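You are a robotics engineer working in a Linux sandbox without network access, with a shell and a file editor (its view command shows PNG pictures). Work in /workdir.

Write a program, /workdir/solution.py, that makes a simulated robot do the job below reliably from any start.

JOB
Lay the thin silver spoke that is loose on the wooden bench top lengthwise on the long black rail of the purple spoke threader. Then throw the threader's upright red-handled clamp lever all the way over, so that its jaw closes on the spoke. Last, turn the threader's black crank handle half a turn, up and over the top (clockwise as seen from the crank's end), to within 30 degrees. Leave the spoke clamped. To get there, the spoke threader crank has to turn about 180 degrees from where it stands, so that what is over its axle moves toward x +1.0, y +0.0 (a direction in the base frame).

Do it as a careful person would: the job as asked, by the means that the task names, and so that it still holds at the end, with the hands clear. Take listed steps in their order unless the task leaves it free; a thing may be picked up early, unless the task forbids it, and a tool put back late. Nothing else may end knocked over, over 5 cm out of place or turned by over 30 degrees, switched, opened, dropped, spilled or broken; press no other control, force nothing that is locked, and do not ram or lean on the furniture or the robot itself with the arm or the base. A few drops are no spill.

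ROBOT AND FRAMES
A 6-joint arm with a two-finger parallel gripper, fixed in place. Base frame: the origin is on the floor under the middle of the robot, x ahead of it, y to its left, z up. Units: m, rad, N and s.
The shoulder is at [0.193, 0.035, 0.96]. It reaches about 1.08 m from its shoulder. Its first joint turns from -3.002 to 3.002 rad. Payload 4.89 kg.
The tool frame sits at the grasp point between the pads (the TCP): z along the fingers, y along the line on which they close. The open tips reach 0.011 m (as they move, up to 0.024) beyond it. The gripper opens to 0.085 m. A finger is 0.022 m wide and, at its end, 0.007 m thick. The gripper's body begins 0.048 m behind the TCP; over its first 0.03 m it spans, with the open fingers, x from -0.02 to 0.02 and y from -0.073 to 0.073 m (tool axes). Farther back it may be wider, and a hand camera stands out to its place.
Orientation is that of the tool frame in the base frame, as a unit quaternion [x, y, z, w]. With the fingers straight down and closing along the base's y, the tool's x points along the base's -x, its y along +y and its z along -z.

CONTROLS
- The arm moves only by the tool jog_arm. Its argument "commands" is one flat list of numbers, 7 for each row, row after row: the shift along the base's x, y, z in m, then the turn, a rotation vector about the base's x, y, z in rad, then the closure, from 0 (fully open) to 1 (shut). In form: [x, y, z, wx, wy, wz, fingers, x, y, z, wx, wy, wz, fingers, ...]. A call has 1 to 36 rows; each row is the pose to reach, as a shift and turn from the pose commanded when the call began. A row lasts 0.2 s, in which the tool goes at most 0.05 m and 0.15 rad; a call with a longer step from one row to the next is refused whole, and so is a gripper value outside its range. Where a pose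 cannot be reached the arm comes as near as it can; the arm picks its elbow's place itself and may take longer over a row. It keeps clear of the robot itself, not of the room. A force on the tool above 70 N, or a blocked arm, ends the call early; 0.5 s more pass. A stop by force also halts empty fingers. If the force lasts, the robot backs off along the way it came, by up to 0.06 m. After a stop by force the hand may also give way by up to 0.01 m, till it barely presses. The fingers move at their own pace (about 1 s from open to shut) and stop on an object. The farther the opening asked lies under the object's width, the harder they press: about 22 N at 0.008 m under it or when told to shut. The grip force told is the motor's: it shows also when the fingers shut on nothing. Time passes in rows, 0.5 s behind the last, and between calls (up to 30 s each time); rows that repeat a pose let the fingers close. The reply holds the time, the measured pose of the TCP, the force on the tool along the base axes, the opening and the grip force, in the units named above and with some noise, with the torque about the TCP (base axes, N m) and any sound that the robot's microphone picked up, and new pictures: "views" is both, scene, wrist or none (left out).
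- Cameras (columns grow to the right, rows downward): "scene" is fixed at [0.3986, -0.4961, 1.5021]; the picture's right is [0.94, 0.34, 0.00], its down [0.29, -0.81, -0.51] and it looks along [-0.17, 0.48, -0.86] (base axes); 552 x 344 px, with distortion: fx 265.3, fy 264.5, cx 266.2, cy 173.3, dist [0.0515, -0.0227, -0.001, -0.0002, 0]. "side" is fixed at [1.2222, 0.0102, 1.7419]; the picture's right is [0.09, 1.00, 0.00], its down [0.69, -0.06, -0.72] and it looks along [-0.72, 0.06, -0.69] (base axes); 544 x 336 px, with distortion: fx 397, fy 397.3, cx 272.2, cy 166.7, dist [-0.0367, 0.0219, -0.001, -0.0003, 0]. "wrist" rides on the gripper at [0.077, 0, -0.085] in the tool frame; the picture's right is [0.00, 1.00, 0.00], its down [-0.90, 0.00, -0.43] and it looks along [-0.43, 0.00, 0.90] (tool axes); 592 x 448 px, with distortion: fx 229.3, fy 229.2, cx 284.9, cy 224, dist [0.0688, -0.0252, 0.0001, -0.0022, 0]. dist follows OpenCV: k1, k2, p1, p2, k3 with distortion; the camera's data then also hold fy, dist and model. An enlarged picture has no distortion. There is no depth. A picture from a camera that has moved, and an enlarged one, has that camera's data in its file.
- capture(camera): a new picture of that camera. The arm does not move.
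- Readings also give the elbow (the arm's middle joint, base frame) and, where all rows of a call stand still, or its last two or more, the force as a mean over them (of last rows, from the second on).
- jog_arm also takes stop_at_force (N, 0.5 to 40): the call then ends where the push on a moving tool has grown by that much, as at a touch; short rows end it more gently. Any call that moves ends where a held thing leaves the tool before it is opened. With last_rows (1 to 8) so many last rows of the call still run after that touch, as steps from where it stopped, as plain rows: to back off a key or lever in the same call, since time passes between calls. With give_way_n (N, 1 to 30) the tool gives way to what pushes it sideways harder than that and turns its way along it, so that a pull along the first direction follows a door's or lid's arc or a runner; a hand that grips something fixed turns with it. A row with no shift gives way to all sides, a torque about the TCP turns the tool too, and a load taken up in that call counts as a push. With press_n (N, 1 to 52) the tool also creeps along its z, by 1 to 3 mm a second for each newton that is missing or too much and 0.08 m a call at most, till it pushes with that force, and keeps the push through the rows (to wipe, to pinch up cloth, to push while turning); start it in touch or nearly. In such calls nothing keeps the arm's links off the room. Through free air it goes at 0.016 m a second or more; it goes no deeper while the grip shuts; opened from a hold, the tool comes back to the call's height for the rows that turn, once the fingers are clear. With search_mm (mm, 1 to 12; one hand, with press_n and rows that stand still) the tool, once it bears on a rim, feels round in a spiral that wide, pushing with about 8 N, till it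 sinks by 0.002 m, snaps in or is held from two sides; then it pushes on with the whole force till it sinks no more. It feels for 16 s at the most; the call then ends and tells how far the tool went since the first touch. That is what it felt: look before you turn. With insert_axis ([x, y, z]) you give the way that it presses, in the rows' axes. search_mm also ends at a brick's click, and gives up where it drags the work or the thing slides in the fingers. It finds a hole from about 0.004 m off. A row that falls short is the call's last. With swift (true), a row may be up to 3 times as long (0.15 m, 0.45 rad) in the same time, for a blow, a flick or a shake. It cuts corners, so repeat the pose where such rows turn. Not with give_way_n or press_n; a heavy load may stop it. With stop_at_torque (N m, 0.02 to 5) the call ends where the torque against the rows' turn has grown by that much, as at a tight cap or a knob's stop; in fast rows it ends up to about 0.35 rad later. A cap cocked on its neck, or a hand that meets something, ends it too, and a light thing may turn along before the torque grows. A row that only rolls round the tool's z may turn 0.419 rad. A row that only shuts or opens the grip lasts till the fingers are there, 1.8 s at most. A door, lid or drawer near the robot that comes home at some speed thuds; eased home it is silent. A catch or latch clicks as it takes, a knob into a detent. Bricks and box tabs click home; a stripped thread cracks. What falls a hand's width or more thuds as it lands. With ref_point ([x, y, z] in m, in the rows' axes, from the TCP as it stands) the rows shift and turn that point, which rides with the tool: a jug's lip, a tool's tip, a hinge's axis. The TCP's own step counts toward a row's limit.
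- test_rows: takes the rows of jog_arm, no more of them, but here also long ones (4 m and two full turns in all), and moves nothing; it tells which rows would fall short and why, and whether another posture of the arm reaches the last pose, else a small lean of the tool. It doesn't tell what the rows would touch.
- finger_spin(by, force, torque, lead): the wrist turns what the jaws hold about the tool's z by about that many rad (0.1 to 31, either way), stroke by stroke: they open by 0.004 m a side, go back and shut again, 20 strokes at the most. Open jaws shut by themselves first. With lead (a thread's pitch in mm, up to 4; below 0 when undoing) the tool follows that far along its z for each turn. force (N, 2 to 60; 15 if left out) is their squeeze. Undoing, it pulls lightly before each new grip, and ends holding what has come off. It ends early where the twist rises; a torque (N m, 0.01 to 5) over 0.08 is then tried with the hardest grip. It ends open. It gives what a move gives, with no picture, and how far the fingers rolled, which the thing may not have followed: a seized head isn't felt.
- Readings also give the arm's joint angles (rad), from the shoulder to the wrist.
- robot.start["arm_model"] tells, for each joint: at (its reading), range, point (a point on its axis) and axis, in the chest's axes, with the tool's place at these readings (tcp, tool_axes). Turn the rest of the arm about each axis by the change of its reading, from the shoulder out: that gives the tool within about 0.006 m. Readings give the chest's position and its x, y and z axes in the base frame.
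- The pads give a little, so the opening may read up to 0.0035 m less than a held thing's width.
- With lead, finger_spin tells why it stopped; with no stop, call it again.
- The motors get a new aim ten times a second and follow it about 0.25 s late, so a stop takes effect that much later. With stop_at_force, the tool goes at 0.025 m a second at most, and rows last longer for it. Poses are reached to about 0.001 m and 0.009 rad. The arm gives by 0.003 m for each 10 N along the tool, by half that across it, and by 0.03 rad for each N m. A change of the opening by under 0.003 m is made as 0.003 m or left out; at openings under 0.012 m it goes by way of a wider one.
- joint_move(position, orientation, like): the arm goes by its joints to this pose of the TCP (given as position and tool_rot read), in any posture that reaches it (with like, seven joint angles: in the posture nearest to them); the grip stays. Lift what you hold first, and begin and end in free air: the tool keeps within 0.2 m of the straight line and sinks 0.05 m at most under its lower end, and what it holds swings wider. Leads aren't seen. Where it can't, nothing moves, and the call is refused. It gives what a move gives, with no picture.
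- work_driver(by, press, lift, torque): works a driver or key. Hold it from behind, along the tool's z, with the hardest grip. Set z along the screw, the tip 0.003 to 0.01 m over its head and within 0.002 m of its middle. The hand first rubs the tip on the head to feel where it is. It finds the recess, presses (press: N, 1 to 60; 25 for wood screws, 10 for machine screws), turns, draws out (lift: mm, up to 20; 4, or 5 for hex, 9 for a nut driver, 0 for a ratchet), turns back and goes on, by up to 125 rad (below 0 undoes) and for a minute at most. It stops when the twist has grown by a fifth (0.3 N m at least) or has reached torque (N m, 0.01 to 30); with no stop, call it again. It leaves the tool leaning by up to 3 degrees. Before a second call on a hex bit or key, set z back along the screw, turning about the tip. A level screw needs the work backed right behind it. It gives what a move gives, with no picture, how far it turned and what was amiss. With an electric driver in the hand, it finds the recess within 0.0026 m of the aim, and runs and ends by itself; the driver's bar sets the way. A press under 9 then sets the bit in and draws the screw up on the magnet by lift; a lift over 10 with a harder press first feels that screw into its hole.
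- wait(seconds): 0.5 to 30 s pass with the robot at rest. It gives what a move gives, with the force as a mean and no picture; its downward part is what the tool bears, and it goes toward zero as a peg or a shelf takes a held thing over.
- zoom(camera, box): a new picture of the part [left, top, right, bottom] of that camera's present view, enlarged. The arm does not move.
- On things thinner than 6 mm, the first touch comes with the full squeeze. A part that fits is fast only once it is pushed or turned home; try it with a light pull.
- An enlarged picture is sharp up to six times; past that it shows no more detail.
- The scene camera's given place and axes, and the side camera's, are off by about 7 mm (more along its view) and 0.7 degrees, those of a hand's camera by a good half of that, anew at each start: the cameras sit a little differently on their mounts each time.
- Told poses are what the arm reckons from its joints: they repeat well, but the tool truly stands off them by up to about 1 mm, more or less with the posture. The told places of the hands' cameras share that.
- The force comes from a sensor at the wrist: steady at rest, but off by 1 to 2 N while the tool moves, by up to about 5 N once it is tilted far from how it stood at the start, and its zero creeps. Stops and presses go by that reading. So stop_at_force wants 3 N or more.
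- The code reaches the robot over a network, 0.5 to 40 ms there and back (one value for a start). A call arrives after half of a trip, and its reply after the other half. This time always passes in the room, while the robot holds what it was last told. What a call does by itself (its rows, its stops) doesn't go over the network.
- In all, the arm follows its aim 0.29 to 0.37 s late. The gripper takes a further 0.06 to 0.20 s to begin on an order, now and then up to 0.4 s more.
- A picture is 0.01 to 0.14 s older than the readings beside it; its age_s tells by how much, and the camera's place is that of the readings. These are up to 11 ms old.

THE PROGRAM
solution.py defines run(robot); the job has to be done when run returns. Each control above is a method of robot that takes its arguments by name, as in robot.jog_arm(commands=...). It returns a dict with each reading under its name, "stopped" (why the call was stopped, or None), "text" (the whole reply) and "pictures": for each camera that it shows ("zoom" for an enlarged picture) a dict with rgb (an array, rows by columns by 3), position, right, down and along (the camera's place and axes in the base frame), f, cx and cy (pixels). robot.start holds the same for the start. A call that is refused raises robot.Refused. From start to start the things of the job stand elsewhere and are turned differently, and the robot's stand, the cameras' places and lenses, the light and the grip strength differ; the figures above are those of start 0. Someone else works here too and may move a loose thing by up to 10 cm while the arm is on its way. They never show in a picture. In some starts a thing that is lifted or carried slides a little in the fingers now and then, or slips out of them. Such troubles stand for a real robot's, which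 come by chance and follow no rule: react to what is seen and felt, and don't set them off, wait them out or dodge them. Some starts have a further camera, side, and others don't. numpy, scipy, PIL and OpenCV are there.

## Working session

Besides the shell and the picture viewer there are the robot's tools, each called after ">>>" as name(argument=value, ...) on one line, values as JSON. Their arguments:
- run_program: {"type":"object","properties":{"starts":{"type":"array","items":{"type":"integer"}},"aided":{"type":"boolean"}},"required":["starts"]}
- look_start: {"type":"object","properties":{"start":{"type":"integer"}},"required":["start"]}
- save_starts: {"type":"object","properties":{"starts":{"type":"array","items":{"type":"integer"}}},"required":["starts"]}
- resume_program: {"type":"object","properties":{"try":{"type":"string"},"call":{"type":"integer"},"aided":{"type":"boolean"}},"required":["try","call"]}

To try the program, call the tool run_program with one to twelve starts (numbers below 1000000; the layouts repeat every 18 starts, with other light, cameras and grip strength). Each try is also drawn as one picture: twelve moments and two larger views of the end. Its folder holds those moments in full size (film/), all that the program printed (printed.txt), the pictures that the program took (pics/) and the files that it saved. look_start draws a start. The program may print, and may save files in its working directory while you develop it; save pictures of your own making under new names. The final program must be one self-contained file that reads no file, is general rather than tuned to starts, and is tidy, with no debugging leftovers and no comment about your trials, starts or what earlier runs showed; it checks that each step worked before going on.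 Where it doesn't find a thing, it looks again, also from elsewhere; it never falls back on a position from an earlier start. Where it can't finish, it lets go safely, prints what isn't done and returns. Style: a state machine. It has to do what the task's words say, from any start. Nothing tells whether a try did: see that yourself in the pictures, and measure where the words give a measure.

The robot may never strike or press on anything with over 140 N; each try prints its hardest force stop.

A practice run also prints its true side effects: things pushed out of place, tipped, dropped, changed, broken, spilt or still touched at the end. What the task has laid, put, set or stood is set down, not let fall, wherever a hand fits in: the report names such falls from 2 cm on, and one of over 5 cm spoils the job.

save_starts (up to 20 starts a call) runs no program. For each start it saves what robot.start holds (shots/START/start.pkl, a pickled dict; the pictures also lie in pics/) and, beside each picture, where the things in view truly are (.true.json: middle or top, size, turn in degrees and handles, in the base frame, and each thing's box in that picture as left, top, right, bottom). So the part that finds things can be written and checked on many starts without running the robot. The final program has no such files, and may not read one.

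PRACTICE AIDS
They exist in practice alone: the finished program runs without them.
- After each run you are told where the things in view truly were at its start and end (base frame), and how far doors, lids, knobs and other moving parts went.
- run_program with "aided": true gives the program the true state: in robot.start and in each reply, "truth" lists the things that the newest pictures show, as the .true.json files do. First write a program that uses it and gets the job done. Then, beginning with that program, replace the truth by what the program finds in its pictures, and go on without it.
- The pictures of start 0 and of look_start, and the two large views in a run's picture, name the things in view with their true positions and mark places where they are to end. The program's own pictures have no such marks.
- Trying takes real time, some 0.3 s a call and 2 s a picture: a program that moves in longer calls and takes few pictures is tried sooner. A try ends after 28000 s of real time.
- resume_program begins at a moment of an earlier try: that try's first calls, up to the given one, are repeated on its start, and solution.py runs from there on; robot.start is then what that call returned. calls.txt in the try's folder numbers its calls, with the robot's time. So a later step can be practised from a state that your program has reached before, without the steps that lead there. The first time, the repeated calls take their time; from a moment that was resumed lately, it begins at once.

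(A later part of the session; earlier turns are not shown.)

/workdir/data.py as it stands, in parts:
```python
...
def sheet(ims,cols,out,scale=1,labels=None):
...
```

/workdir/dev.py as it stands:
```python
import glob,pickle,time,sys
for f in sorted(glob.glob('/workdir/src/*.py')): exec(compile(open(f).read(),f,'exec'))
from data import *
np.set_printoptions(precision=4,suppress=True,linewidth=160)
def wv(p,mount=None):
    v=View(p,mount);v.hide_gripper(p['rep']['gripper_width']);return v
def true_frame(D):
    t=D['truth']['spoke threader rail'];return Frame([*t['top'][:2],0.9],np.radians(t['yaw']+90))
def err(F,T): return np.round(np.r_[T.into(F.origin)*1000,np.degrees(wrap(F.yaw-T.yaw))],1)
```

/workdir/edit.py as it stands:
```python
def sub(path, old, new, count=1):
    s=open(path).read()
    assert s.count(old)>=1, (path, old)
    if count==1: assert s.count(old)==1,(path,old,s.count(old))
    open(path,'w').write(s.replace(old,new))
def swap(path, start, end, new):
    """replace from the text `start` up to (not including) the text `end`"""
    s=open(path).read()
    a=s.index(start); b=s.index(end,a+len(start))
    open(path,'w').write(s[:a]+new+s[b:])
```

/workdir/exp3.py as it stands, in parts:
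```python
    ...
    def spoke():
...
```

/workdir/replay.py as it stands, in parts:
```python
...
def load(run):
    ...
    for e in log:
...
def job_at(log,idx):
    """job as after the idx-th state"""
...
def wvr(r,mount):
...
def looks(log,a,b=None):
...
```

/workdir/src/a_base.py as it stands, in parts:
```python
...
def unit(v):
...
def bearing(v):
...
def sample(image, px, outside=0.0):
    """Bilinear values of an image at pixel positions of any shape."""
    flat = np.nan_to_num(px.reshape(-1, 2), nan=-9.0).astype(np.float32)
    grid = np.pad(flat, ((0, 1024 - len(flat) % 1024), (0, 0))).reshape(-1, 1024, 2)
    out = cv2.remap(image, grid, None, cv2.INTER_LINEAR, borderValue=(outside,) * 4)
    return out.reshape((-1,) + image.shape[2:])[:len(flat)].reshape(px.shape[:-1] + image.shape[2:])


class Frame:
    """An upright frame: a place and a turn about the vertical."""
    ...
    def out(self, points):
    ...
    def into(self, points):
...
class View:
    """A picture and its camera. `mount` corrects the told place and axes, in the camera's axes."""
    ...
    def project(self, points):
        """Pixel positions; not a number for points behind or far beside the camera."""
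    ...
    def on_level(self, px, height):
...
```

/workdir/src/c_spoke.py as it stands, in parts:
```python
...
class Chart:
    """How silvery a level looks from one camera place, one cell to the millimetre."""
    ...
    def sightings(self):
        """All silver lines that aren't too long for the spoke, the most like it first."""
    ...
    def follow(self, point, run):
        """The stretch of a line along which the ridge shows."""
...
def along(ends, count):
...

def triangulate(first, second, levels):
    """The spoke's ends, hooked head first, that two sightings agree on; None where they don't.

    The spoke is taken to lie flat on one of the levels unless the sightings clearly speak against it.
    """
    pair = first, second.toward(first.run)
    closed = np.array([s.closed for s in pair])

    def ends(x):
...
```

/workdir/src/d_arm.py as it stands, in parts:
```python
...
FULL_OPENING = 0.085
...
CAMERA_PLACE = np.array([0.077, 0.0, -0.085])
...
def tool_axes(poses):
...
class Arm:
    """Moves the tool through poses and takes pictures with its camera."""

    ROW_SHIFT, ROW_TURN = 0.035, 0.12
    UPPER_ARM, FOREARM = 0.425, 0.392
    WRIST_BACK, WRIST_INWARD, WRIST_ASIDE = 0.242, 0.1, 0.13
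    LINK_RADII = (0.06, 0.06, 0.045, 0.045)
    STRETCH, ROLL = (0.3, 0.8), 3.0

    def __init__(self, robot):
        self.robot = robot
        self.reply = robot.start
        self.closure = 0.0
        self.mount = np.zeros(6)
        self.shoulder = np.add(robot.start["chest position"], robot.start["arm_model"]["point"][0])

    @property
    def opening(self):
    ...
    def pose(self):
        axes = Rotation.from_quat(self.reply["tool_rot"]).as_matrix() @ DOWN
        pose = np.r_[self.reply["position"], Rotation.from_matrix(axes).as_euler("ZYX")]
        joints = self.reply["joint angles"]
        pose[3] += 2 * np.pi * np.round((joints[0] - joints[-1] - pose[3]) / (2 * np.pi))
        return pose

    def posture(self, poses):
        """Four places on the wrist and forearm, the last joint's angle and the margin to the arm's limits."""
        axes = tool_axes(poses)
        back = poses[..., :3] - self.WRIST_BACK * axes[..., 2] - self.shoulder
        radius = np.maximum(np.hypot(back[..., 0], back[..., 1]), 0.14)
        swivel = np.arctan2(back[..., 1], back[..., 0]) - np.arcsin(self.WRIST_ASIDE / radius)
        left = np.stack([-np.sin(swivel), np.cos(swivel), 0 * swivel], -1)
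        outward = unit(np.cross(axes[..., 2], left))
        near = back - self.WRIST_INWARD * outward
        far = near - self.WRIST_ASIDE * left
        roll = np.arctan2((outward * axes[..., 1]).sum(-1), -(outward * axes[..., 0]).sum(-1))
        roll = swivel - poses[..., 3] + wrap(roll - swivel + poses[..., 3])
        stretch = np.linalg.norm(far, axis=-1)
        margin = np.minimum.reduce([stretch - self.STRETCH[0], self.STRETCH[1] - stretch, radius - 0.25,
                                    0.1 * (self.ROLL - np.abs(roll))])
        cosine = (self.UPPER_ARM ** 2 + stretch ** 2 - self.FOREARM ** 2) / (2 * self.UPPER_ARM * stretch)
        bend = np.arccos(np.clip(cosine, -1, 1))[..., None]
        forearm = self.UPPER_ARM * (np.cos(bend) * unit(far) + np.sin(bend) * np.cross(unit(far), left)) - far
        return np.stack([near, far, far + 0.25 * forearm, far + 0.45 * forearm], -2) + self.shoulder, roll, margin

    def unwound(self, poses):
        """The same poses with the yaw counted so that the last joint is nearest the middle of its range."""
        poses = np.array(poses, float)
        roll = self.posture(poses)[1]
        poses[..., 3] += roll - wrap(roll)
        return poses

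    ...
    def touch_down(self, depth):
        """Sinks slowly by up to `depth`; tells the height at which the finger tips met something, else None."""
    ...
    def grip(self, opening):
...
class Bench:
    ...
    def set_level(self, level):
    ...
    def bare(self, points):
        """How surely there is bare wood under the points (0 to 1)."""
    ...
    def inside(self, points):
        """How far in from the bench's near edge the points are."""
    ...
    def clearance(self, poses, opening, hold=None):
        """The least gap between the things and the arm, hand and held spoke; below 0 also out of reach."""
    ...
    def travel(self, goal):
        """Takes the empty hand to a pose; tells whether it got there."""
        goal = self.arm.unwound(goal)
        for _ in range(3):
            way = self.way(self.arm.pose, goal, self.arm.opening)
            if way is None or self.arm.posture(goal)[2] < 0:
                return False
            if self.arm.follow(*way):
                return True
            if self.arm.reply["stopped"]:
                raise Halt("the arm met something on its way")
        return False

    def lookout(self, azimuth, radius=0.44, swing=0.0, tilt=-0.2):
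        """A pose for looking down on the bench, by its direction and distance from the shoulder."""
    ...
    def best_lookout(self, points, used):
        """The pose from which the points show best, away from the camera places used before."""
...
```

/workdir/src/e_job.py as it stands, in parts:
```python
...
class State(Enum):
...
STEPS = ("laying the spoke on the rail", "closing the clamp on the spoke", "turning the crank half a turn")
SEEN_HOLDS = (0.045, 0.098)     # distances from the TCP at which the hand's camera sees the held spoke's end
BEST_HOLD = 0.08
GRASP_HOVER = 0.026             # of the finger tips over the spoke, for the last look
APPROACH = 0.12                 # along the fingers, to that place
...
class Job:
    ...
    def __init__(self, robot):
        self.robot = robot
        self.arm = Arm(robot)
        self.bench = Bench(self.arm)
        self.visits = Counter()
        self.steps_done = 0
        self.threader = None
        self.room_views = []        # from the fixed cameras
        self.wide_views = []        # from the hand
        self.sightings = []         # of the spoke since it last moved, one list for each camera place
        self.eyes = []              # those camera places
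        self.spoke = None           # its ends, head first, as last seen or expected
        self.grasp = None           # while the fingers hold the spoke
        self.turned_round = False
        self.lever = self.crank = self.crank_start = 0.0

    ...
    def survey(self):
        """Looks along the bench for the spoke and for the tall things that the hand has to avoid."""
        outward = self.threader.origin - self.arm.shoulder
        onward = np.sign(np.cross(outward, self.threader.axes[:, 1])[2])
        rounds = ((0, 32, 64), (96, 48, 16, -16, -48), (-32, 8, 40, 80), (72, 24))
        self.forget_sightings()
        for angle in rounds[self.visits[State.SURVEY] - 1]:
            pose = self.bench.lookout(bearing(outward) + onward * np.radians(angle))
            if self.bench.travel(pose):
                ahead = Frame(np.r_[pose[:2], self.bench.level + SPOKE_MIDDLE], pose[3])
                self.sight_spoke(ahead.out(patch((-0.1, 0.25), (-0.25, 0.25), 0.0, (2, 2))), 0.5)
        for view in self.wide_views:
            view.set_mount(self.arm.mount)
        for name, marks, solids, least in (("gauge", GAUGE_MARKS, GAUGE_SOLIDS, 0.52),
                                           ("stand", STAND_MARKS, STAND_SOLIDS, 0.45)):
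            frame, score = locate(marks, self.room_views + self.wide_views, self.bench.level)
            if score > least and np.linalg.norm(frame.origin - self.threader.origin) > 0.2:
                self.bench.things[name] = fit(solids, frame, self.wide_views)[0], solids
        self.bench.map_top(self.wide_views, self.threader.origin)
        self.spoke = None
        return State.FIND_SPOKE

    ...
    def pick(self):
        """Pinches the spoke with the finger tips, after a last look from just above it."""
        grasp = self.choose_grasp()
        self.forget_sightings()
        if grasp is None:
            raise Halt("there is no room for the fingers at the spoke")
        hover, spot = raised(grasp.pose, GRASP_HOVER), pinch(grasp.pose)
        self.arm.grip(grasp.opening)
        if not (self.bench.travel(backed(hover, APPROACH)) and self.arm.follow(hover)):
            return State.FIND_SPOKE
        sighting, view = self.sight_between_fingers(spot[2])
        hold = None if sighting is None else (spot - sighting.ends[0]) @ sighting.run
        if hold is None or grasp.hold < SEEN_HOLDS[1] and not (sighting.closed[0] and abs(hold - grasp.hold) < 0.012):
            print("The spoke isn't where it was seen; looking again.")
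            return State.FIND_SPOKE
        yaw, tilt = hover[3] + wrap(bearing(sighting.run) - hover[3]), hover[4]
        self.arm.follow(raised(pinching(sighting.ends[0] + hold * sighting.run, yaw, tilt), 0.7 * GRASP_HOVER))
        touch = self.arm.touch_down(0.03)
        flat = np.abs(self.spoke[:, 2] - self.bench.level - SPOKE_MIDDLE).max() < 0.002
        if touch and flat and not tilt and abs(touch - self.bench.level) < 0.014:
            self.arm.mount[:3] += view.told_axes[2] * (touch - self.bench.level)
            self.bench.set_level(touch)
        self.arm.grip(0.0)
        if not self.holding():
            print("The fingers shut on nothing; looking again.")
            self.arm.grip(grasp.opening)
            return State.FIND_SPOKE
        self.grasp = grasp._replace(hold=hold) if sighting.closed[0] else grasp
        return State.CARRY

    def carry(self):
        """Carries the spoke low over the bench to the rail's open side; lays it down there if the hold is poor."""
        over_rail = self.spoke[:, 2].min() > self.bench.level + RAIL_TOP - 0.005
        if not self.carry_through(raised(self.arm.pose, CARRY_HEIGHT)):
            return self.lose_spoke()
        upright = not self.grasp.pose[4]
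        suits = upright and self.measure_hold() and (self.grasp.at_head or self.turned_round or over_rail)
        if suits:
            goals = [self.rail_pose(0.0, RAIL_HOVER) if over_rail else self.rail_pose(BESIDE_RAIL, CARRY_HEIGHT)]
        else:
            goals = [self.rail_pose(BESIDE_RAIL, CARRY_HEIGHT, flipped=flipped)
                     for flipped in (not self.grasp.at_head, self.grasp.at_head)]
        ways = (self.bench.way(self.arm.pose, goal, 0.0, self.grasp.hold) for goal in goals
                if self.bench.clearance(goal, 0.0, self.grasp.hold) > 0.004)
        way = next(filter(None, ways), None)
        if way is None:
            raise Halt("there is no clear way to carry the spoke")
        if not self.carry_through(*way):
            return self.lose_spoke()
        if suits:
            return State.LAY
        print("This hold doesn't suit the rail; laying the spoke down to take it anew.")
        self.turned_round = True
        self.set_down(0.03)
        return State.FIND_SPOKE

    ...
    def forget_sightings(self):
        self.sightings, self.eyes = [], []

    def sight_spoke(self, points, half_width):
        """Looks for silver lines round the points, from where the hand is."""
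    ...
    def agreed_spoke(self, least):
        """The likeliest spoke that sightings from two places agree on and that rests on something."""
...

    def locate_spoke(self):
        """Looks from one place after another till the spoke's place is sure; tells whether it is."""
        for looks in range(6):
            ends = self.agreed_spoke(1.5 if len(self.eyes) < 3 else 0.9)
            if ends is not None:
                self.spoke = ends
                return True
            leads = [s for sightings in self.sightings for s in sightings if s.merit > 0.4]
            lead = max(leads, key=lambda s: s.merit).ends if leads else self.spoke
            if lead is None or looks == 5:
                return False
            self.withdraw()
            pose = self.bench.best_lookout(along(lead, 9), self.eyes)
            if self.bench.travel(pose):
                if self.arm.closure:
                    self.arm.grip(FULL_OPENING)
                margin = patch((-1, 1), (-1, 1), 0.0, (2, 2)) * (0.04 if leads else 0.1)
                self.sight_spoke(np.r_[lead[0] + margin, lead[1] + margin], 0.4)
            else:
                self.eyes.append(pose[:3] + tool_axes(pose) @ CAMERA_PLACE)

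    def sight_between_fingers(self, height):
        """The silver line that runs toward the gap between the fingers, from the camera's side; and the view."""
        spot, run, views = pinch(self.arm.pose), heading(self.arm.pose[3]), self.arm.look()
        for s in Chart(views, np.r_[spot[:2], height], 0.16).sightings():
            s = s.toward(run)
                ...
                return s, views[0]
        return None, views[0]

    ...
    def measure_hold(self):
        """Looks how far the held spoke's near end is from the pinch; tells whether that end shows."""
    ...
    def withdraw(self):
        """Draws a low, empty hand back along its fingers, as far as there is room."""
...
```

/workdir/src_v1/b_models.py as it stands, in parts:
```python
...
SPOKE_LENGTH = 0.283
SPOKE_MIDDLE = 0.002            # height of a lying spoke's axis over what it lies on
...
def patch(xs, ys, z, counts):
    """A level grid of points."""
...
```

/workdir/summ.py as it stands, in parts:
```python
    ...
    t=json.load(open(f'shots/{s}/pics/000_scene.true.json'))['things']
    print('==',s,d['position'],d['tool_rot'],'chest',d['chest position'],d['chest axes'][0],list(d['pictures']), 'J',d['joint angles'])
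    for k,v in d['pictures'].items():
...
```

```bash
cd /workdir && cat > t17.py <<'EOF'
from replay import *
log=load('011_start0');j,i=job_at(log,2)
ks=[k for k,e in enumerate(log) if e[0]=='state']
F=j.threader;ims=[]
E=F.out([[-.021,.636,.002],[.241,.529,.002]])
for L in looks(log,ks[1],ks[5]):
    vs=[wvr(r,j.arm.mount) for r in L];j.arm.look=lambda p:vs
    j.sight_spoke(E,0.4)
    print('eye',F.into(j.eyes[-1]),len(vs))
    for s in j.sightings[-1][:3]: print('  ',np.round(F.into(s.ends)*1000).ravel(),s.closed,s.hook,round(s.merit,2),round(s.contrast,2))
    e=j.agreed_spoke(1.5 if len(j.eyes)<3 else .9);print(None if e is None else F.into(e).ravel()*1000)
    c=Chart(vs,E.mean(0),0.18);ims.append(np.uint8(np.dstack([np.clip(c.silver*255,0,255)]*2+[np.clip(c.silver*255+60*(1-c.must_show),0,255)])))
sheet(ims,4,'v/a.png',0.85,range(20))
EOF
python t17.py
```

```text
eye [-0.1483  0.0368  0.4275] 5
   [238. 531.   2. 160. 563.   2.] [ True False] [0.0191 0.0377] 0.28 0.18
   [322. 463.   2. 267. 414.   2.] [False False] [0.0858 0.1076] 0.07 0.09
   [198. 265.   2. 197. 367.   2.] [False  True] [0.2381 0.0471] 0.06 0.09
None
eye [-0.1657  0.2268  0.4271] 5
   [ 63. 602.   2. -19. 636.   2.] [ True  True] [0.1823 0.4334] 0.32 0.61
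   [-200.  812.    2. -201.  738.    2.] [False  True] [0.7045 0.1369] 0.23 0.25
   [-172.  867.    2. -202.  801.    2.] [False  True] [0.0925 0.3824] 0.11 0.25
None
eye [-0.2831  0.3801  0.4274] 5
   [-259.  793.    2. -266.  620.    2.] [ True  True] [0.0852 0.4809] 0.46 0.22
   [-200.  748.    2. -199.  798.    2.] [ True False] [0.3441 0.0918] 0.19 0.2
   [-160.  767.    2. -170.  739.    2.] [False  True] [0.0579 0.1985] 0.06 0.16
None
eye [-0.3397  0.704   0.4233] 2
   [135. 571.   2. -20. 634.   2.] [False  True] [0.008  0.0164] 0.46 0.16
   [-275.  878.    2. -276.  767.    2.] [ True  True] [0.7816 0.8498] 0.4 0.85
   [ -94.  789.    2. -105.  843.    2.] [False False] [0.5768 0.4862] 0.16 0.26
None
eye [-0.1274  0.5948  0.4227] 2
   [-201.  759.    2. -201.  849.    2.] [ True  True] [0.7674 0.6306] 0.2 0.16
   [ 26. 616.   2. -18. 634.   2.] [False  True] [0.0217 0.0852] 0.18 0.33
   [ -98.  794.    2. -109.  846.    2.] [False False] [0.5321 0.5444] 0.16 0.2
None
eye [-0.4139  0.5177  0.4225] 2
   [105. 585.   2. -16. 634.   2.] [False  True] [0.0189 0.3245] 0.41 0.18
   [-121.  766.    2. -121.  833.    2.] [ True  True] [0.1446 0.1834] 0.25 0.23
   [ -94.  796.    2. -106.  846.    2.] [ True False] [0.389  0.6042] 0.14 0.25
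None
eye [-0.546   0.7195  0.4227] 2
   [102. 585.   2. -19. 635.   2.] [False  True] [0.0486 0.6862] 0.41 0.21
   [-108.  760.    2. -108.  812.    2.] [False False] [0.1289 0.0945] 0.14 0.2
   [ -93.  794.    2. -104.  747.    2.] [False  True] [0.4071 0.183 ] 0.13 0.29
None
eye [0.0149 0.4494 0.4234] 2
   [241. 529.   2. -19. 634.   2.] [ True  True] [0.0461 0.2862] 0.74 0.16
   [-202.  866.    2. -202.  740.    2.] [ True  True] [0.2409 0.239 ] 0.39 0.21
   [-128.  766.    2. -128.  834.    2.] [ True  True] [0.2256 0.2846] 0.25 0.28
[-20.0253 634.3943   2.0072 242.3107 528.2398   1.9622]
eye [-0.4631  0.4469  0.4268] 5
   [ -79.  625.    2. -177.  461.    2.] [ True  True] [0.2446 0.0966] 0.53 0.16
   [ 88. 592.   2. -16. 634.   2.] [False  True] [0.0291 0.3703] 0.19 0.12
   [ -94.  794.    2. -106.  749.    2.] [False  True] [0.4797 0.2669] 0.12 0.34
[-20.0253 634.3943   2.0072 242.3107 528.2398   1.9622]
eye [-0.3077 -0.196   0.4278] 5
[-20.0253 634.3943   2.0072 242.3107 528.2398   1.9622]
eye [-0.1563  0.4074  0.4219] 2
   [241. 530.   2. -20. 635.   2.] [ True  True] [0.0172 0.4017] 0.63 0.13
   [ -97.  801.    2. -110.  746.    2.] [False  True] [0.4235 0.1716] 0.18 0.25
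   [-200.  739.    2. -200.  791.    2.] [ True False] [0.1582 0.1299] 0.16 0.27
[-20.2795 634.9902   2.06   242.0588 528.8413   1.8419]
eye [0.0265 0.4313 0.4231] 2
   [240. 530.   2. -20. 635.   2.] [ True  True] [0.0846 0.608 ] 1.0 0.48
   [-201.  741.    2. -202.  838.    2.] [ True False] [0.2202 0.0125] 0.35 0.31
   [-201.  741.    2. -202.  838.    2.] [ True False] [0.2228 0.0159] 0.35 0.31
[-20.3744 635.1025   1.965  241.8968 528.7881   1.8989]
```

View /workdir/v/a.png

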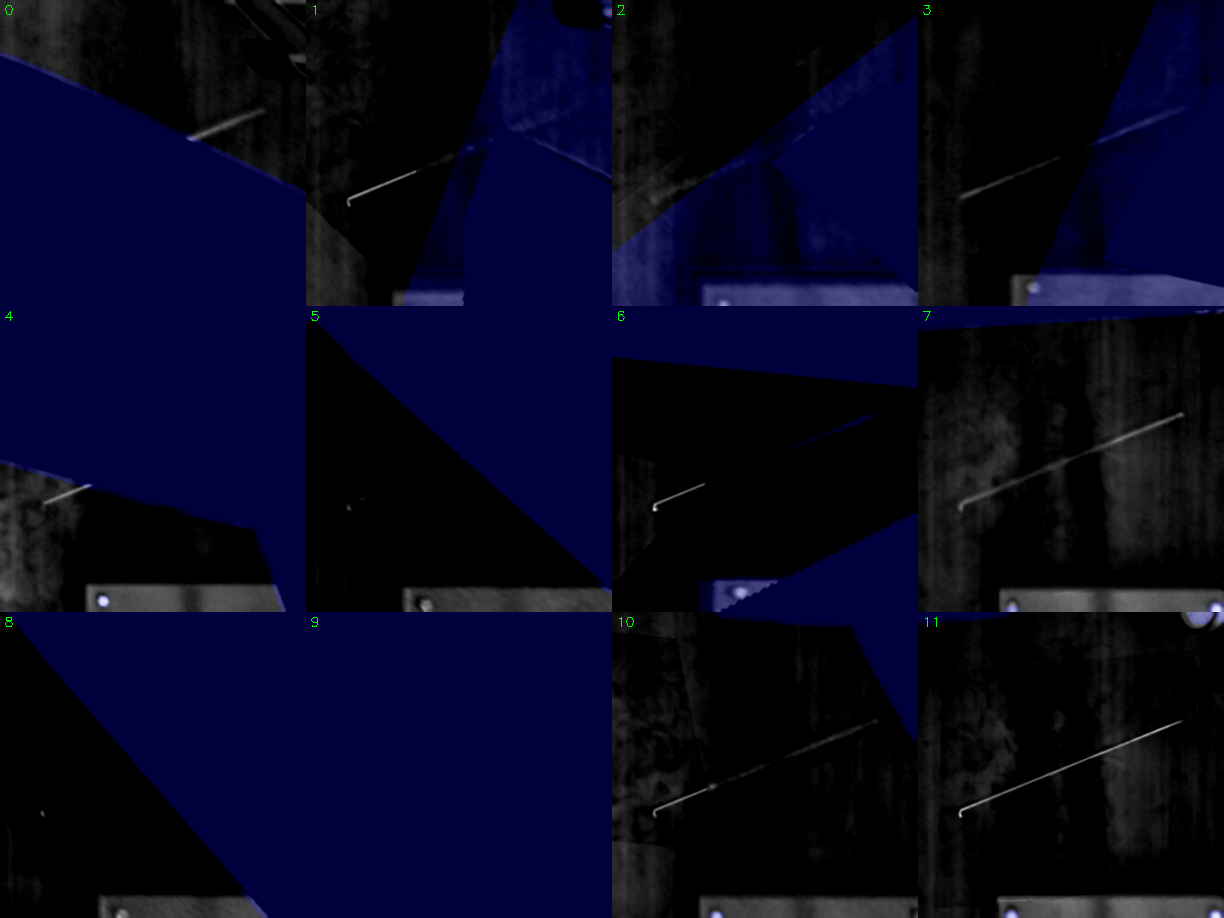

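```bash
cd /workdir && cat > t18.py <<'EOF'
from replay import *
import os
bad=[];good=[]
for p in sorted(glob.glob('runs/*/log.pkl')):
    log=pickle.load(open(p,'rb'))
    st=log[0][-1]
    for e in log:
        r=e[-1]
        if 'joint angles' in r:
            row=np.r_[r['joint angles'][:4],np.subtract(r['elbow'],st['chest position'])]
            if "robot's body" in r['text']: bad.append(row);print(p[5:17],row,r['position'])
            else: good.append(row)
    print(p, st['chest position'],st['arm_model']['point'][0],st['chest axes'][0]) if p.startswith('runs/01') else 0
good=np.array(good);print(good.min(0),good.max(0))
print(good[good[:,0]>0.9])
EOF
python t18.py | cut -c1-170 | head -120
```

```text
Traceback (most recent call last):
  File "/workdir/t18.py", line 6, in <module>
    st=log[0][-1]
       ~~~~~~^^^^
KeyError: -1
```

```bash
cd /workdir && sed -i "s#runs/\*/log.pkl#runs/0[01][0-9]_*/log.pkl#; s#    st=log\[0\]\[-1\]#    if not isinstance(log[0],tuple) or 'chest position' not in log[0][-1]: continue\n    st=log[0][-1]#" t18.py && python t18.py | cut -c1-170 | head -120
```

```text
007_start18/ [ 0.585  -0.4     0.      1.553  -0.0818 -0.0848  0.3909] [0.261, 0.3241, 1.2997]
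007_start21/ [ 0.579  -0.403   0.      1.553  -0.0828 -0.0848  0.3909] [0.2612, 0.3233, 1.3001]
007_start22/ [ 0.6    -0.384   0.      1.546  -0.0751 -0.084   0.3939] [0.2631, 0.3326, 1.2999]
007_start23/ [ 0.597  -0.387   0.      1.55   -0.0769 -0.0852  0.393 ] [0.2625, 0.3328, 1.3]
007_start24/ [ 0.583  -0.405   0.      1.56   -0.084  -0.0863  0.3912] [0.2616, 0.3235, 1.2996]
007_start26/ [ 0.592  -0.396   0.      1.55   -0.0802 -0.0862  0.3919] [0.2602, 0.3253, 1.2998]
007_start27/ [ 0.581  -0.41    0.      1.559  -0.0861 -0.0873  0.39  ] [0.2583, 0.32, 1.2998]
008_start28/ [ 0.579  -0.405   0.      1.559  -0.0841 -0.0859  0.3911] [0.2609, 0.324, 1.2995]
008_start29/ [-1.922  -0.058   0.      1.405   0.0749  0.021   0.4239] [0.0291, -0.4758, 1.2291]
008_start30/ [ 0.585  -0.4     0.      1.553  -0.0818 -0.0859  0.391 ] [0.2608, 0.3237, 1.3001]
008_start31/ [ 0.597  -0.384   0.      1.546  -0.076  -0.0841  0.3941] [0.2629, 0.3327, 1.3001]
008_start32/ [ 0.581  -0.401   0.      1.553  -0.083  -0.0851  0.391 ] [0.26, 0.3244, 1.3]
008_start33/ [ 0.602  -0.386   0.      1.548  -0.0761 -0.0847  0.3943] [0.262, 0.3317, 1.3]
008_start35/ [ 0.586  -0.4     0.      1.552  -0.0823 -0.0861  0.3911] [0.2597, 0.3253, 1.3001]
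runs/010_start11/log.pkl [-0.0001, -0.0001, 0.96] [0.06, 0.0, 0.0] [1.0, -0.0002, 0.0]
runs/010_start12/log.pkl [-0.0001, -0.0001, 0.9601] [0.06, 0.0, 0.0] [1.0, 0.0, 0.0]
runs/010_start4/log.pkl [-0.0001, 0.0002, 0.9601] [0.06, 0.0, 0.0] [1.0, 0.0, 0.0]
runs/010_start5/log.pkl [-0.0, 0.0002, 0.9601] [0.06, 0.0, 0.0] [1.0, 0.0004, 0.0]
runs/010_start7/log.pkl [-0.0001, 0.0, 0.96] [0.06, 0.0, 0.0] [1.0, 0.0, 0.0]
runs/010_start8/log.pkl [-0.0001, -0.0, 0.9599] [0.06, 0.0, 0.0] [1.0, 0.0, 0.0]
011_start0/l [ 1.073  -0.279   0.      1.576  -0.0018 -0.0989  0.409 ] [0.1196, 0.4271, 1.2562]
011_start0/l [ 1.075  -0.278   0.      1.576  -0.0018 -0.0989  0.409 ] [0.1194, 0.4273, 1.2562]
011_start0/l [ 1.075  -0.278   0.      1.576  -0.0018 -0.0989  0.409 ] [0.1194, 0.4272, 1.2562]
011_start0/l [ 1.075  -0.278   0.      1.576  -0.0018 -0.0989  0.409 ] [0.1194, 0.4272, 1.2562]
011_start0/l [ 1.075  -0.278   0.      1.576  -0.0018 -0.0989  0.409 ] [0.1194, 0.4272, 1.2562]
011_start0/l [ 1.075  -0.278   0.      1.576  -0.0018 -0.0989  0.409 ] [0.1194, 0.4272, 1.2562]
011_start0/l [ 1.075  -0.278   0.      1.576  -0.0018 -0.0989  0.409 ] [0.1194, 0.4272, 1.2562]
011_start0/l [ 1.075  -0.278   0.      1.576  -0.0018 -0.0989  0.409 ] [0.1194, 0.4272, 1.2562]
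011_start0/l [ 1.075  -0.278   0.      1.576  -0.0018 -0.0989  0.409 ] [0.1194, 0.4272, 1.2562]
011_start0/l [ 1.075  -0.278   0.      1.576  -0.0018 -0.0989  0.409 ] [0.1194, 0.4272, 1.2562]
runs/011_start0/log.pkl [-0.0002, -0.0001, 0.96] [0.06, 0.0, 0.0] [1.0, 0.0004, 0.0]
runs/011_start10/log.pkl [0.0001, 0.0, 0.9601] [0.06, 0.0, 0.0] [1.0, 0.0004, 0.0]
runs/011_start13/log.pkl [-0.0003, 0.0, 0.9601] [0.06, 0.0, 0.0] [1.0, 0.0, 0.0]
runs/011_start14/log.pkl [0.0, -0.0001, 0.9599] [0.06, 0.0, 0.0] [1.0, 0.0004, 0.0]
runs/011_start15/log.pkl [0.0002, 0.0001, 0.96] [0.06, 0.0, 0.0] [1.0, 0.0004, 0.0]
runs/011_start17/log.pkl [0.0, -0.0001, 0.9601] [0.06, 0.0, 0.0] [1.0, 0.0004, 0.0]
runs/011_start6/log.pkl [-0.0002, -0.0, 0.9598] [0.06, 0.0, 0.0] [1.0, 0.0004, 0.0]
runs/011_start7/log.pkl [-0.0001, 0.0, 0.96] [0.06, 0.0, 0.0] [1.0, 0.0, 0.0]
[-1.993  -0.387   0.      0.11   -0.0992 -0.3181  0.2343] [1.4    0.988  0.     2.313  0.3558 0.1588 0.4254]
[[ 1.068   0.37    0.      0.899   0.1283  0.138   0.3958]
 [ 1.08   -0.098   0.      1.452   0.0342 -0.033   0.4229]
 [ 1.4     0.365   0.      0.911   0.0792  0.1512  0.3971]
 [ 1.127  -0.258   0.      1.562   0.0072 -0.0949  0.411 ]]
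```

```bash
cd /workdir && cat > t19.py <<'EOF'
from replay import *
import json
from PIL import Image
ims=[]
for cam in ('scene','side'):
    p=json.load(open(f'start0/pics/000_{cam}.json'));p['rgb']=np.array(Image.open(f'start0/pics/000_{cam}.png').convert('RGB'))
    v=View(p);im=cv2.resize(np.uint8(v.rgb),None,fx=2,fy=2)
    for xy,col in (((-0.1,-0.15),(255,0,0)),((-0.15,0),(0,255,0)),((-0.05,-0.2),(0,0,255))):
        px=v.project(np.array([[*xy,z] for z in np.linspace(.8,1.45,14)]))
        for q in px[np.isfinite(px).all(1)]: cv2.circle(im,tuple(np.int32(q*2).tolist()),3,col,-1)
    ims.append(im)
sheet(ims,1,'v/a.png',0.8)
for p in sorted(glob.glob('runs/01*/log.pkl')):
    log=pickle.load(open(p,'rb'));rows=[]
    for e in log:
        r=e[-1]
        if 'joint angles' in r and r['joint angles'][1]<-0.15: rows.append(tuple(np.round(r['joint angles'][:2],2).tolist()))
    print(p[5:16],sorted(set(rows)))
EOF
python t19.py
```

```text
010_start11 [(-1.63, -0.23), (-1.53, -0.18), (-1.32, -0.26), (-1.22, -0.28), (-1.21, -0.29), (-1.21, -0.28), (-1.21, -0.18), (-1.21, -0.17), (-1.21, -0.15), (-0.76, -0.26), (-0.2, -0.26)]
010_start12 [(-0.55, -0.26), (-0.46, -0.22), (0.01, -0.26), (0.16, -0.25), (0.57, -0.26)]
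010_start4/ [(-0.63, -0.18), (-0.44, -0.25), (0.11, -0.26), (0.68, -0.24)]
010_start5/ [(-0.44, -0.26), (-0.05, -0.17), (0.12, -0.26), (0.67, -0.26)]
010_start7/ [(-1.3, -0.26), (-0.74, -0.25), (-0.18, -0.26)]
010_start8/ [(-0.93, -0.26), (-0.55, -0.35), (-0.36, -0.26), (0.19, -0.26)]
011_start0/ [(-1.39, -0.26), (-1.05, -0.3), (-0.55, -0.26), (-0.46, -0.22), (0.0, -0.26), (0.57, -0.26), (1.07, -0.28), (1.08, -0.28), (1.13, -0.26)]
011_start10 [(-0.55, -0.26), (-0.45, -0.21), (0.01, -0.26), (0.57, -0.26)]
011_start13 [(-0.66, -0.2), (-0.44, -0.25), (0.12, -0.25), (0.68, -0.26)]
011_start14 [(-0.87, -0.23), (-0.72, -0.23), (-0.55, -0.25), (-0.45, -0.3), (-0.45, -0.28), (-0.45, -0.22), (-0.45, -0.21), (-0.45, -0.2), (-0.45, -0.17), (-0.45, -0.16), (-0.29, -0.33), (0.01, -0.25), (0.57, -0.26)]
011_start15 [(-1.2, -0.16), (-0.45, -0.26), (-0.32, -0.23), (0.06, -0.22), (0.11, -0.26), (0.18, -0.23), (0.19, -0.24), (0.66, -0.26)]
011_start17 [(-1.08, -0.34), (-0.54, -0.26), (-0.04, -0.29), (-0.04, -0.28), (0.02, -0.26), (0.59, -0.26)]
011_start6/ [(-1.08, -0.32), (-0.55, -0.26), (-0.45, -0.22), (-0.04, -0.29), (0.0, -0.26), (0.56, -0.26)]
011_start7/ [(-1.35, -0.28), (-1.3, -0.26), (-0.74, -0.25), (-0.18, -0.26)]
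```

View /workdir/v/a.png

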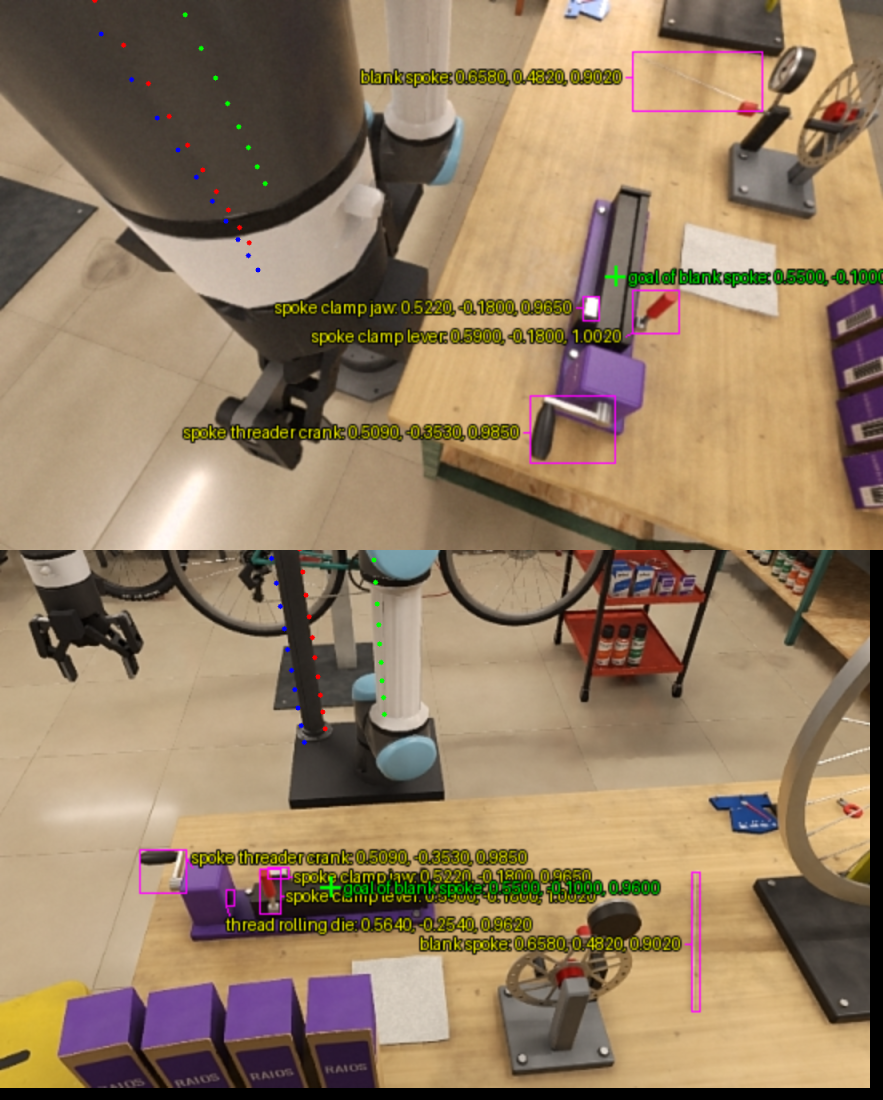

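```bash
cd /workdir && python - <<'EOF'
from edit import *
c,d,e='src/c_spoke.py','src/d_arm.py','src/e_job.py'
sub(c,'''def triangulate(first''','''def in_line(ends, others):
    """Whether two stretches may be parts of one spoke."""
    run, offsets = unit(ends[1] - ends[0]), others - ends.mean(0)
    return np.abs(np.cross(run, offsets)[:, 2]).max() < 0.012 and np.abs(offsets @ run).max() < SPOKE_LENGTH


def triangulate(first''')
sub(d,"""    STRETCH, ROLL = (0.3, 0.8), 3.0
""","""    STRETCH, ROLL = (0.3, 0.8), 3.0
    MAST = (-0.08, -0.175)          # the post on the robot's stand, in the chest's axes
""")
sub(d,"""        self.shoulder = np.add(robot.start["chest position"], robot.start["arm_model"]["point"][0])
""","""        chest = Frame(robot.start["chest position"], bearing(robot.start["chest axes"][0]))
        self.shoulder = chest.out(robot.start["arm_model"]["point"][0])
        self.mast = chest.out([*self.MAST, 0.0]) - self.shoulder
""")
swap(d,"        margin = np.minimum.reduce([stretch","    def unwound",'''        cosine = (self.UPPER_ARM ** 2 + stretch ** 2 - self.FOREARM ** 2) / (2 * self.UPPER_ARM * stretch)
        lift = np.arccos(np.clip(cosine, -1, 1))[..., None]
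        elbow = self.UPPER_ARM * (np.cos(lift) * unit(far) + np.sin(lift) * np.cross(unit(far), left))
        links = np.stack([near, far, 0.75 * far + 0.25 * elbow, 0.55 * far + 0.45 * elbow], -2)
        margin = np.minimum.reduce([
            stretch - self.STRETCH[0], self.STRETCH[1] - stretch, radius - 0.25, 0.1 * (self.ROLL - np.abs(roll)),
            np.linalg.norm((elbow - self.mast)[..., :2], axis=-1) - 0.115,
            np.linalg.norm((links - self.mast)[..., :2], axis=-1).min(-1) - 0.085])
        return links + self.shoulder, roll, margin

''')
swap(d,"        goal = self.arm.unwound(goal)\n        for _ in range(3):","            if self.arm.follow(*way):",'''        goal = self.arm.unwound(goal)
        if self.clearance(goal, self.arm.opening) < 0:
            return False
        for _ in range(3):
            way = self.way(self.arm.pose, goal, self.arm.opening)
            if way is None:
                return False
''')
sub(e,"GRASP_HOVER = 0.026 ","GRASP_HOVER = 0.03  ")
sub(e,"""        self.eyes = []              # those camera places
""","""        self.eyes = []              # those camera places
        self.leads = []             # the stretches that were looked at from them
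""")
sub(e,"self.sightings, self.eyes = [], []","self.sightings, self.eyes, self.leads = [], [], []")
sub(e,"""        rounds = ((0, 32, 64), (96, 48, 16, -16, -48), (-32, 8, 40, 80), (72, 24))
        self.forget_sightings()
        for angle in rounds[self.visits[State.SURVEY] - 1]:
            pose = self.bench.lookout(bearing(outward) + onward * np.radians(angle))
""","""        radius, angles = SURVEY_ROUNDS[self.visits[State.SURVEY] - 1]
        self.forget_sightings()
        for angle in angles:
            pose = self.bench.lookout(bearing(outward) + onward * np.radians(angle), radius)
""")
sub(e,"""SEEN_HOLDS = (""","""SURVEY_ROUNDS = ((0.44, (0, 32, 64)), (0.55, (80, 55, 30, 5, -20)), (0.48, (-40, -10, 20, 50, 80)), (0.6, (65, 40, 15)))
SEEN_HOLDS = (""")
swap(e,"    def locate_spoke(self):","    def sight_between_fingers",'''    def best_lead(self):
        """The stretch most worth a closer look: expected or well sighted, and not yet looked at too often."""
        leads = [] if self.spoke is None else [(0.95, self.spoke)]
        for lead in sum(self.sightings, []):
            support = [s.merit for sightings in self.sightings if lead not in sightings
                       for s in sightings if in_line(lead.ends, s.ends)]
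            if self.bench.inside(lead.ends.mean(0)) > 0.005:
                leads.append((lead.merit + 0.5 * max(support, default=0.0), lead.ends))
        worths = [merit - 0.35 * sum(in_line(ends, other) for other in self.leads) for merit, ends in leads]
        return leads[np.argmax(worths)][1] if max(worths, default=0.0) > 0.22 else None

    def locate_spoke(self):
        """Looks from one place after another till the spoke's place is sure; tells whether it is."""
        while True:
            ends = self.agreed_spoke(1.5 if len(self.eyes) < 3 else 0.9)
            if ends is not None:
                self.spoke = ends
                return True
            lead = self.best_lead()
            if lead is None or len(self.leads) == 8:
                return False
            self.leads.append(lead)
            self.withdraw()
            pose = self.bench.best_lookout(along(lead, 9), self.eyes)
            if self.bench.travel(pose):
                if self.arm.closure:
                    self.arm.grip(FULL_OPENING)
                whole = lead is not self.spoke and np.linalg.norm(lead[1] - lead[0]) > 0.8 * SPOKE_LENGTH
                margin = patch((-1, 1), (-1, 1), 0.0, (2, 2)) * (0.04 if whole else 0.1)
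                self.sight_spoke(np.r_[lead[0] + margin, lead[1] + margin], 0.4)
            else:
                self.eyes.append(pose[:3] + tool_axes(pose) @ CAMERA_PLACE)

''')
sub(e,"""tilt), 0.7 * GRASP_HOVER))
        touch = self.arm.touch_down(0.03)
        flat = np.abs(self.spoke[:, 2] - self.bench.level - SPOKE_MIDDLE).max() < 0.002
        if touch and flat and not tilt and abs(touch - self.bench.level) < 0.014:
            self.arm.mount[:3] += view.told_axes[2] * (touch - self.bench.level)
            self.bench.set_level(touch)
""","""tilt), 0.8 * GRASP_HOVER))
        touch = self.arm.touch_down(GRASP_HOVER + 0.012)
        on_wood = spot[2] < self.bench.level + 0.008 and self.bench.bare(spot) > 0.5
        if touch and on_wood and not tilt and abs(touch - self.bench.level) < (0.002 if self.level_felt else 0.02):
            self.arm.mount[:3] += view.told_axes[2] * (touch - self.bench.level)
            self.bench.set_level(touch)
            self.level_felt = True
""")
sub(e,"""        self.turned_round = False
""","""        self.level_felt = False     # the fingers have touched the bench top
        self.restaged = False       # the spoke has been laid down beside the rail for a better hold
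""")
sub(e,"""        upright = not self.grasp.pose[4]
        suits = upright and self.measure_hold() and (self.grasp.at_head or self.turned_round or over_rail)
""","""        suits = (not self.grasp.pose[4] and self.measure_hold()
                 and (self.grasp.at_head and self.level_felt or self.restaged or over_rail))
""")
sub(e,"self.turned_round","self.restaged",2)
EOF
cat > t20.py <<'EOF'
from replay import *
log=load('011_start0');j,i=job_at(log,2)
ks=[k for k,e in enumerate(log) if e[0]=='state']
F=j.threader
for L in looks(log,ks[1],ks[2]):
    vs=[wvr(r,j.arm.mount) for r in L];j.arm.look=lambda p:vs
    j.sight_spoke(vs[0].on_level(vs[0].middle-[0,60],j.bench.level+0.002),0.5)
for k in range(6):
    l=j.best_lead()
    if l is None: break
    j.leads.append(l);print(np.round(F.into(l)*1000).ravel(),j.bench.inside(l.mean(0)))
for p in sorted(glob.glob('runs/01*/log.pkl')):
    log=load(p.split('/')[1]);j,_=job_at(log,2);m=[];ee=[]
    for e in log:
        if e[0]=='jog_arm':
            j.arm.reply=e[2];m.append((j.arm.posture(j.arm.pose)[2],"body" in e[2]['text']))
    m=np.array(m);print(p,np.sort(m[m[:,1]==0,0])[:4],m[m[:,1]==1,0][:3])
EOF
python t20.py
```

```text
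[ 63. 601.   2. -20. 636.   2.] 0.28695383563935983
[-200.  748.    2. -200.  799.    2.] 0.06687318544953719
[ 400. -185.    2.  349. -147.    2.] 0.6326724248065083
runs/010_start11/log.pkl [-0.0182 -0.0166 -0.0151 -0.0127] []
runs/010_start12/log.pkl [-0.0126 -0.0126  0.0113  0.0164] []
runs/010_start4/log.pkl [-0.0157 -0.0156  0.0115  0.0129] []
runs/010_start5/log.pkl [-0.0151 -0.0146  0.0054  0.0054] []
runs/010_start7/log.pkl [0.0444 0.0574 0.0574 0.0583] []
runs/010_start8/log.pkl [-0.0117 -0.0116  0.0104  0.0119] []
runs/011_start0/log.pkl [-0.0135 -0.0134  0.0074  0.0123] [-0.002  -0.0022 -0.0023]
runs/011_start10/log.pkl [-0.014  -0.0139  0.0113  0.0113] []
runs/011_start13/log.pkl [-0.0138 -0.0138  0.0078  0.0079] []
runs/011_start14/log.pkl [-0.0123 -0.0122  0.0126  0.0159] []
runs/011_start15/log.pkl [0.0045 0.0045 0.0055 0.0055] []
runs/011_start17/log.pkl [-0.0112 -0.0111  0.0101  0.0103] []
runs/011_start6/log.pkl [-0.0125 -0.0124  0.0122  0.0123] []
runs/011_start7/log.pkl [-0.0172 -0.0054 -0.0046  0.0026] []
```

```bash
cd /workdir && cat > t21.py <<'EOF'
from replay import *
for r in ('010_start11','011_start6','011_start7','010_start5'):
    log=load(r);j,_=job_at(log,2);st=''
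    for i,e in enumerate(log):
        if e[0]=='state': st=e[1]['next']
        if e[0]=='jog_arm':
            j.arm.reply=e[2];l,roll,m=j.arm.posture(j.arm.pose)
            if m<0.003: print(r,i,st,m.round(4),j.arm.pose,np.round(e[2]['joint angles'],2),np.linalg.norm(l[1]-j.arm.shoulder).round(3),np.linalg.norm((l-j.arm.shoulder-j.arm.mast)[:,:2],axis=1))
EOF
python t21.py
```

```text
010_start11 160 turn_crank -0.0182 [ 0.0883 -0.5472  1.0546  0.788  -0.0059 -0.5239] [-1.99 -0.04  0.    1.98  2.14  1.08 -2.72] 0.451 [0.2316 0.1461 0.0726 0.0668]
010_start11 161 turn_crank -0.0166 [ 0.103  -0.5606  1.0201  0.7887  0.0014 -0.5298] [-1.95  0.02  0.    2.02  2.27  1.09 -2.68] 0.437 [0.2464 0.1619 0.0904 0.0684]
010_start11 162 turn_crank -0.0084 [ 0.1142 -0.5731  0.9899  0.7806  0.0045 -0.5212] [-1.91  0.09  0.    2.04  2.38  1.11 -2.63] 0.431 [0.2618 0.1789 0.1094 0.0766]
010_start11 163 turn_crank -0.0083 [ 0.1146 -0.5734  0.9901  0.7804  0.0052 -0.523 ] [-1.91  0.09  0.    2.04  2.38  1.11 -2.63] 0.43 [0.2619 0.1789 0.1095 0.0767]
010_start11 167 turn_crank -0.0151 [ 0.1064 -0.5643  1.1033  0.785   0.0018 -0.6147] [-1.97 -0.06  0.    1.91  2.11  1.01 -2.68] 0.473 [0.2368 0.1514 0.0763 0.0699]
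010_start11 168 turn_crank -0.0127 [ 0.1219 -0.5816  1.0691  0.786  -0.0015 -0.6119] [-1.92  0.01  0.    1.94  2.24  1.02 -2.63] 0.464 [0.2572 0.1747 0.0992 0.0723]
010_start11 169 turn_crank -0.0029 [ 0.1363 -0.5948  1.0417  0.7855  0.0003 -0.6112] [-1.89  0.08  0.    1.96  2.34  1.03 -2.59] 0.458 [0.2737 0.1927 0.1187 0.0821]
010_start11 170 turn_crank -0.003 [ 0.1361 -0.5945  1.0417  0.788  -0.0016 -0.6099] [-1.89  0.08  0.    1.95  2.33  1.03 -2.59] 0.459 [0.2737 0.1929 0.1187 0.082 ]
010_start11 181 turn_crank -0.0046 [ 0.2259 -0.6843  1.1201  0.7858 -0.0014  0.4401] [-1.44  0.86  0.    0.36  0.86  1.83 -2.17] 0.805 [0.6111 0.5604 0.4734 0.4053]
010_start11 182 turn_crank -0.0046 [ 0.2259 -0.6843  1.1201  0.7858 -0.0014  0.4401] [-1.44  0.86  0.    0.36  0.86  1.83 -2.17] 0.805 [0.6111 0.5604 0.4734 0.4053]
011_start6 137 turn_crank -0.0124 [ 0.6492 -0.3738  1.1197  1.5673 -0.002   0.5174] [-0.65  0.93  0.    0.23  0.73  1.87 -2.15] 0.812 [0.7899 0.7408 0.6561 0.5894]
011_start6 138 turn_crank -0.0125 [ 0.6492 -0.3738  1.1195  1.5677 -0.0006  0.5195] [-0.65  0.93  0.    0.23  0.73  1.87 -2.15] 0.813 [0.7903 0.7412 0.6565 0.5898]
011_start7 120 turn_crank -0.0046 [ 0.1243 -0.5807  1.0551  0.7846 -0.0005 -0.528 ] [-1.89  0.04  0.    1.92  2.21  1.11 -2.61] 0.472 [0.2712 0.1894 0.1136 0.0804]
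011_start7 127 turn_crank -0.0172 [ 0.1352 -0.5913  1.094   0.781   0.0023 -0.787 ] [-1.96  0.    0.    1.98  2.36  0.86 -2.59] 0.449 [0.2448 0.1607 0.0871 0.0678]
011_start7 128 turn_crank -0.0054 [ 0.1548 -0.6117  1.065   0.7891 -0.0077 -0.7831] [-1.9   0.09  0.    1.98  2.47  0.88 -2.54] 0.451 [0.2705 0.1901 0.1168 0.0796]
011_start7 141 turn_crank 0.0026 [ 0.2525 -0.7087  1.12    0.7846 -0.0001  0.2626] [-1.44  0.81  0.    0.44  1.04  1.73 -2.2 ] 0.797 [0.6031 0.5518 0.4637 0.3948]
011_start7 142 turn_crank 0.0026 [ 0.2525 -0.7088  1.12    0.7846 -0.0001  0.2626] [-1.44  0.81  0.    0.44  1.04  1.73 -2.2 ] 0.797 [0.6032 0.5519 0.4638 0.3949]
010_start5 121 turn_crank -0.0146 [ 0.6943 -0.3236  1.1195  1.5708  0.      0.4364] [-0.58  0.96  0.    0.17  0.75  1.8  -2.11] 0.815 [0.8044 0.7565 0.6729 0.6069]
010_start5 122 turn_crank -0.0151 [ 0.6943 -0.3236  1.1194  1.5708 -0.      0.4392] [-0.58  0.96  0.    0.17  0.75  1.8  -2.11] 0.815 [0.8051 0.7572 0.6739 0.6082]
```

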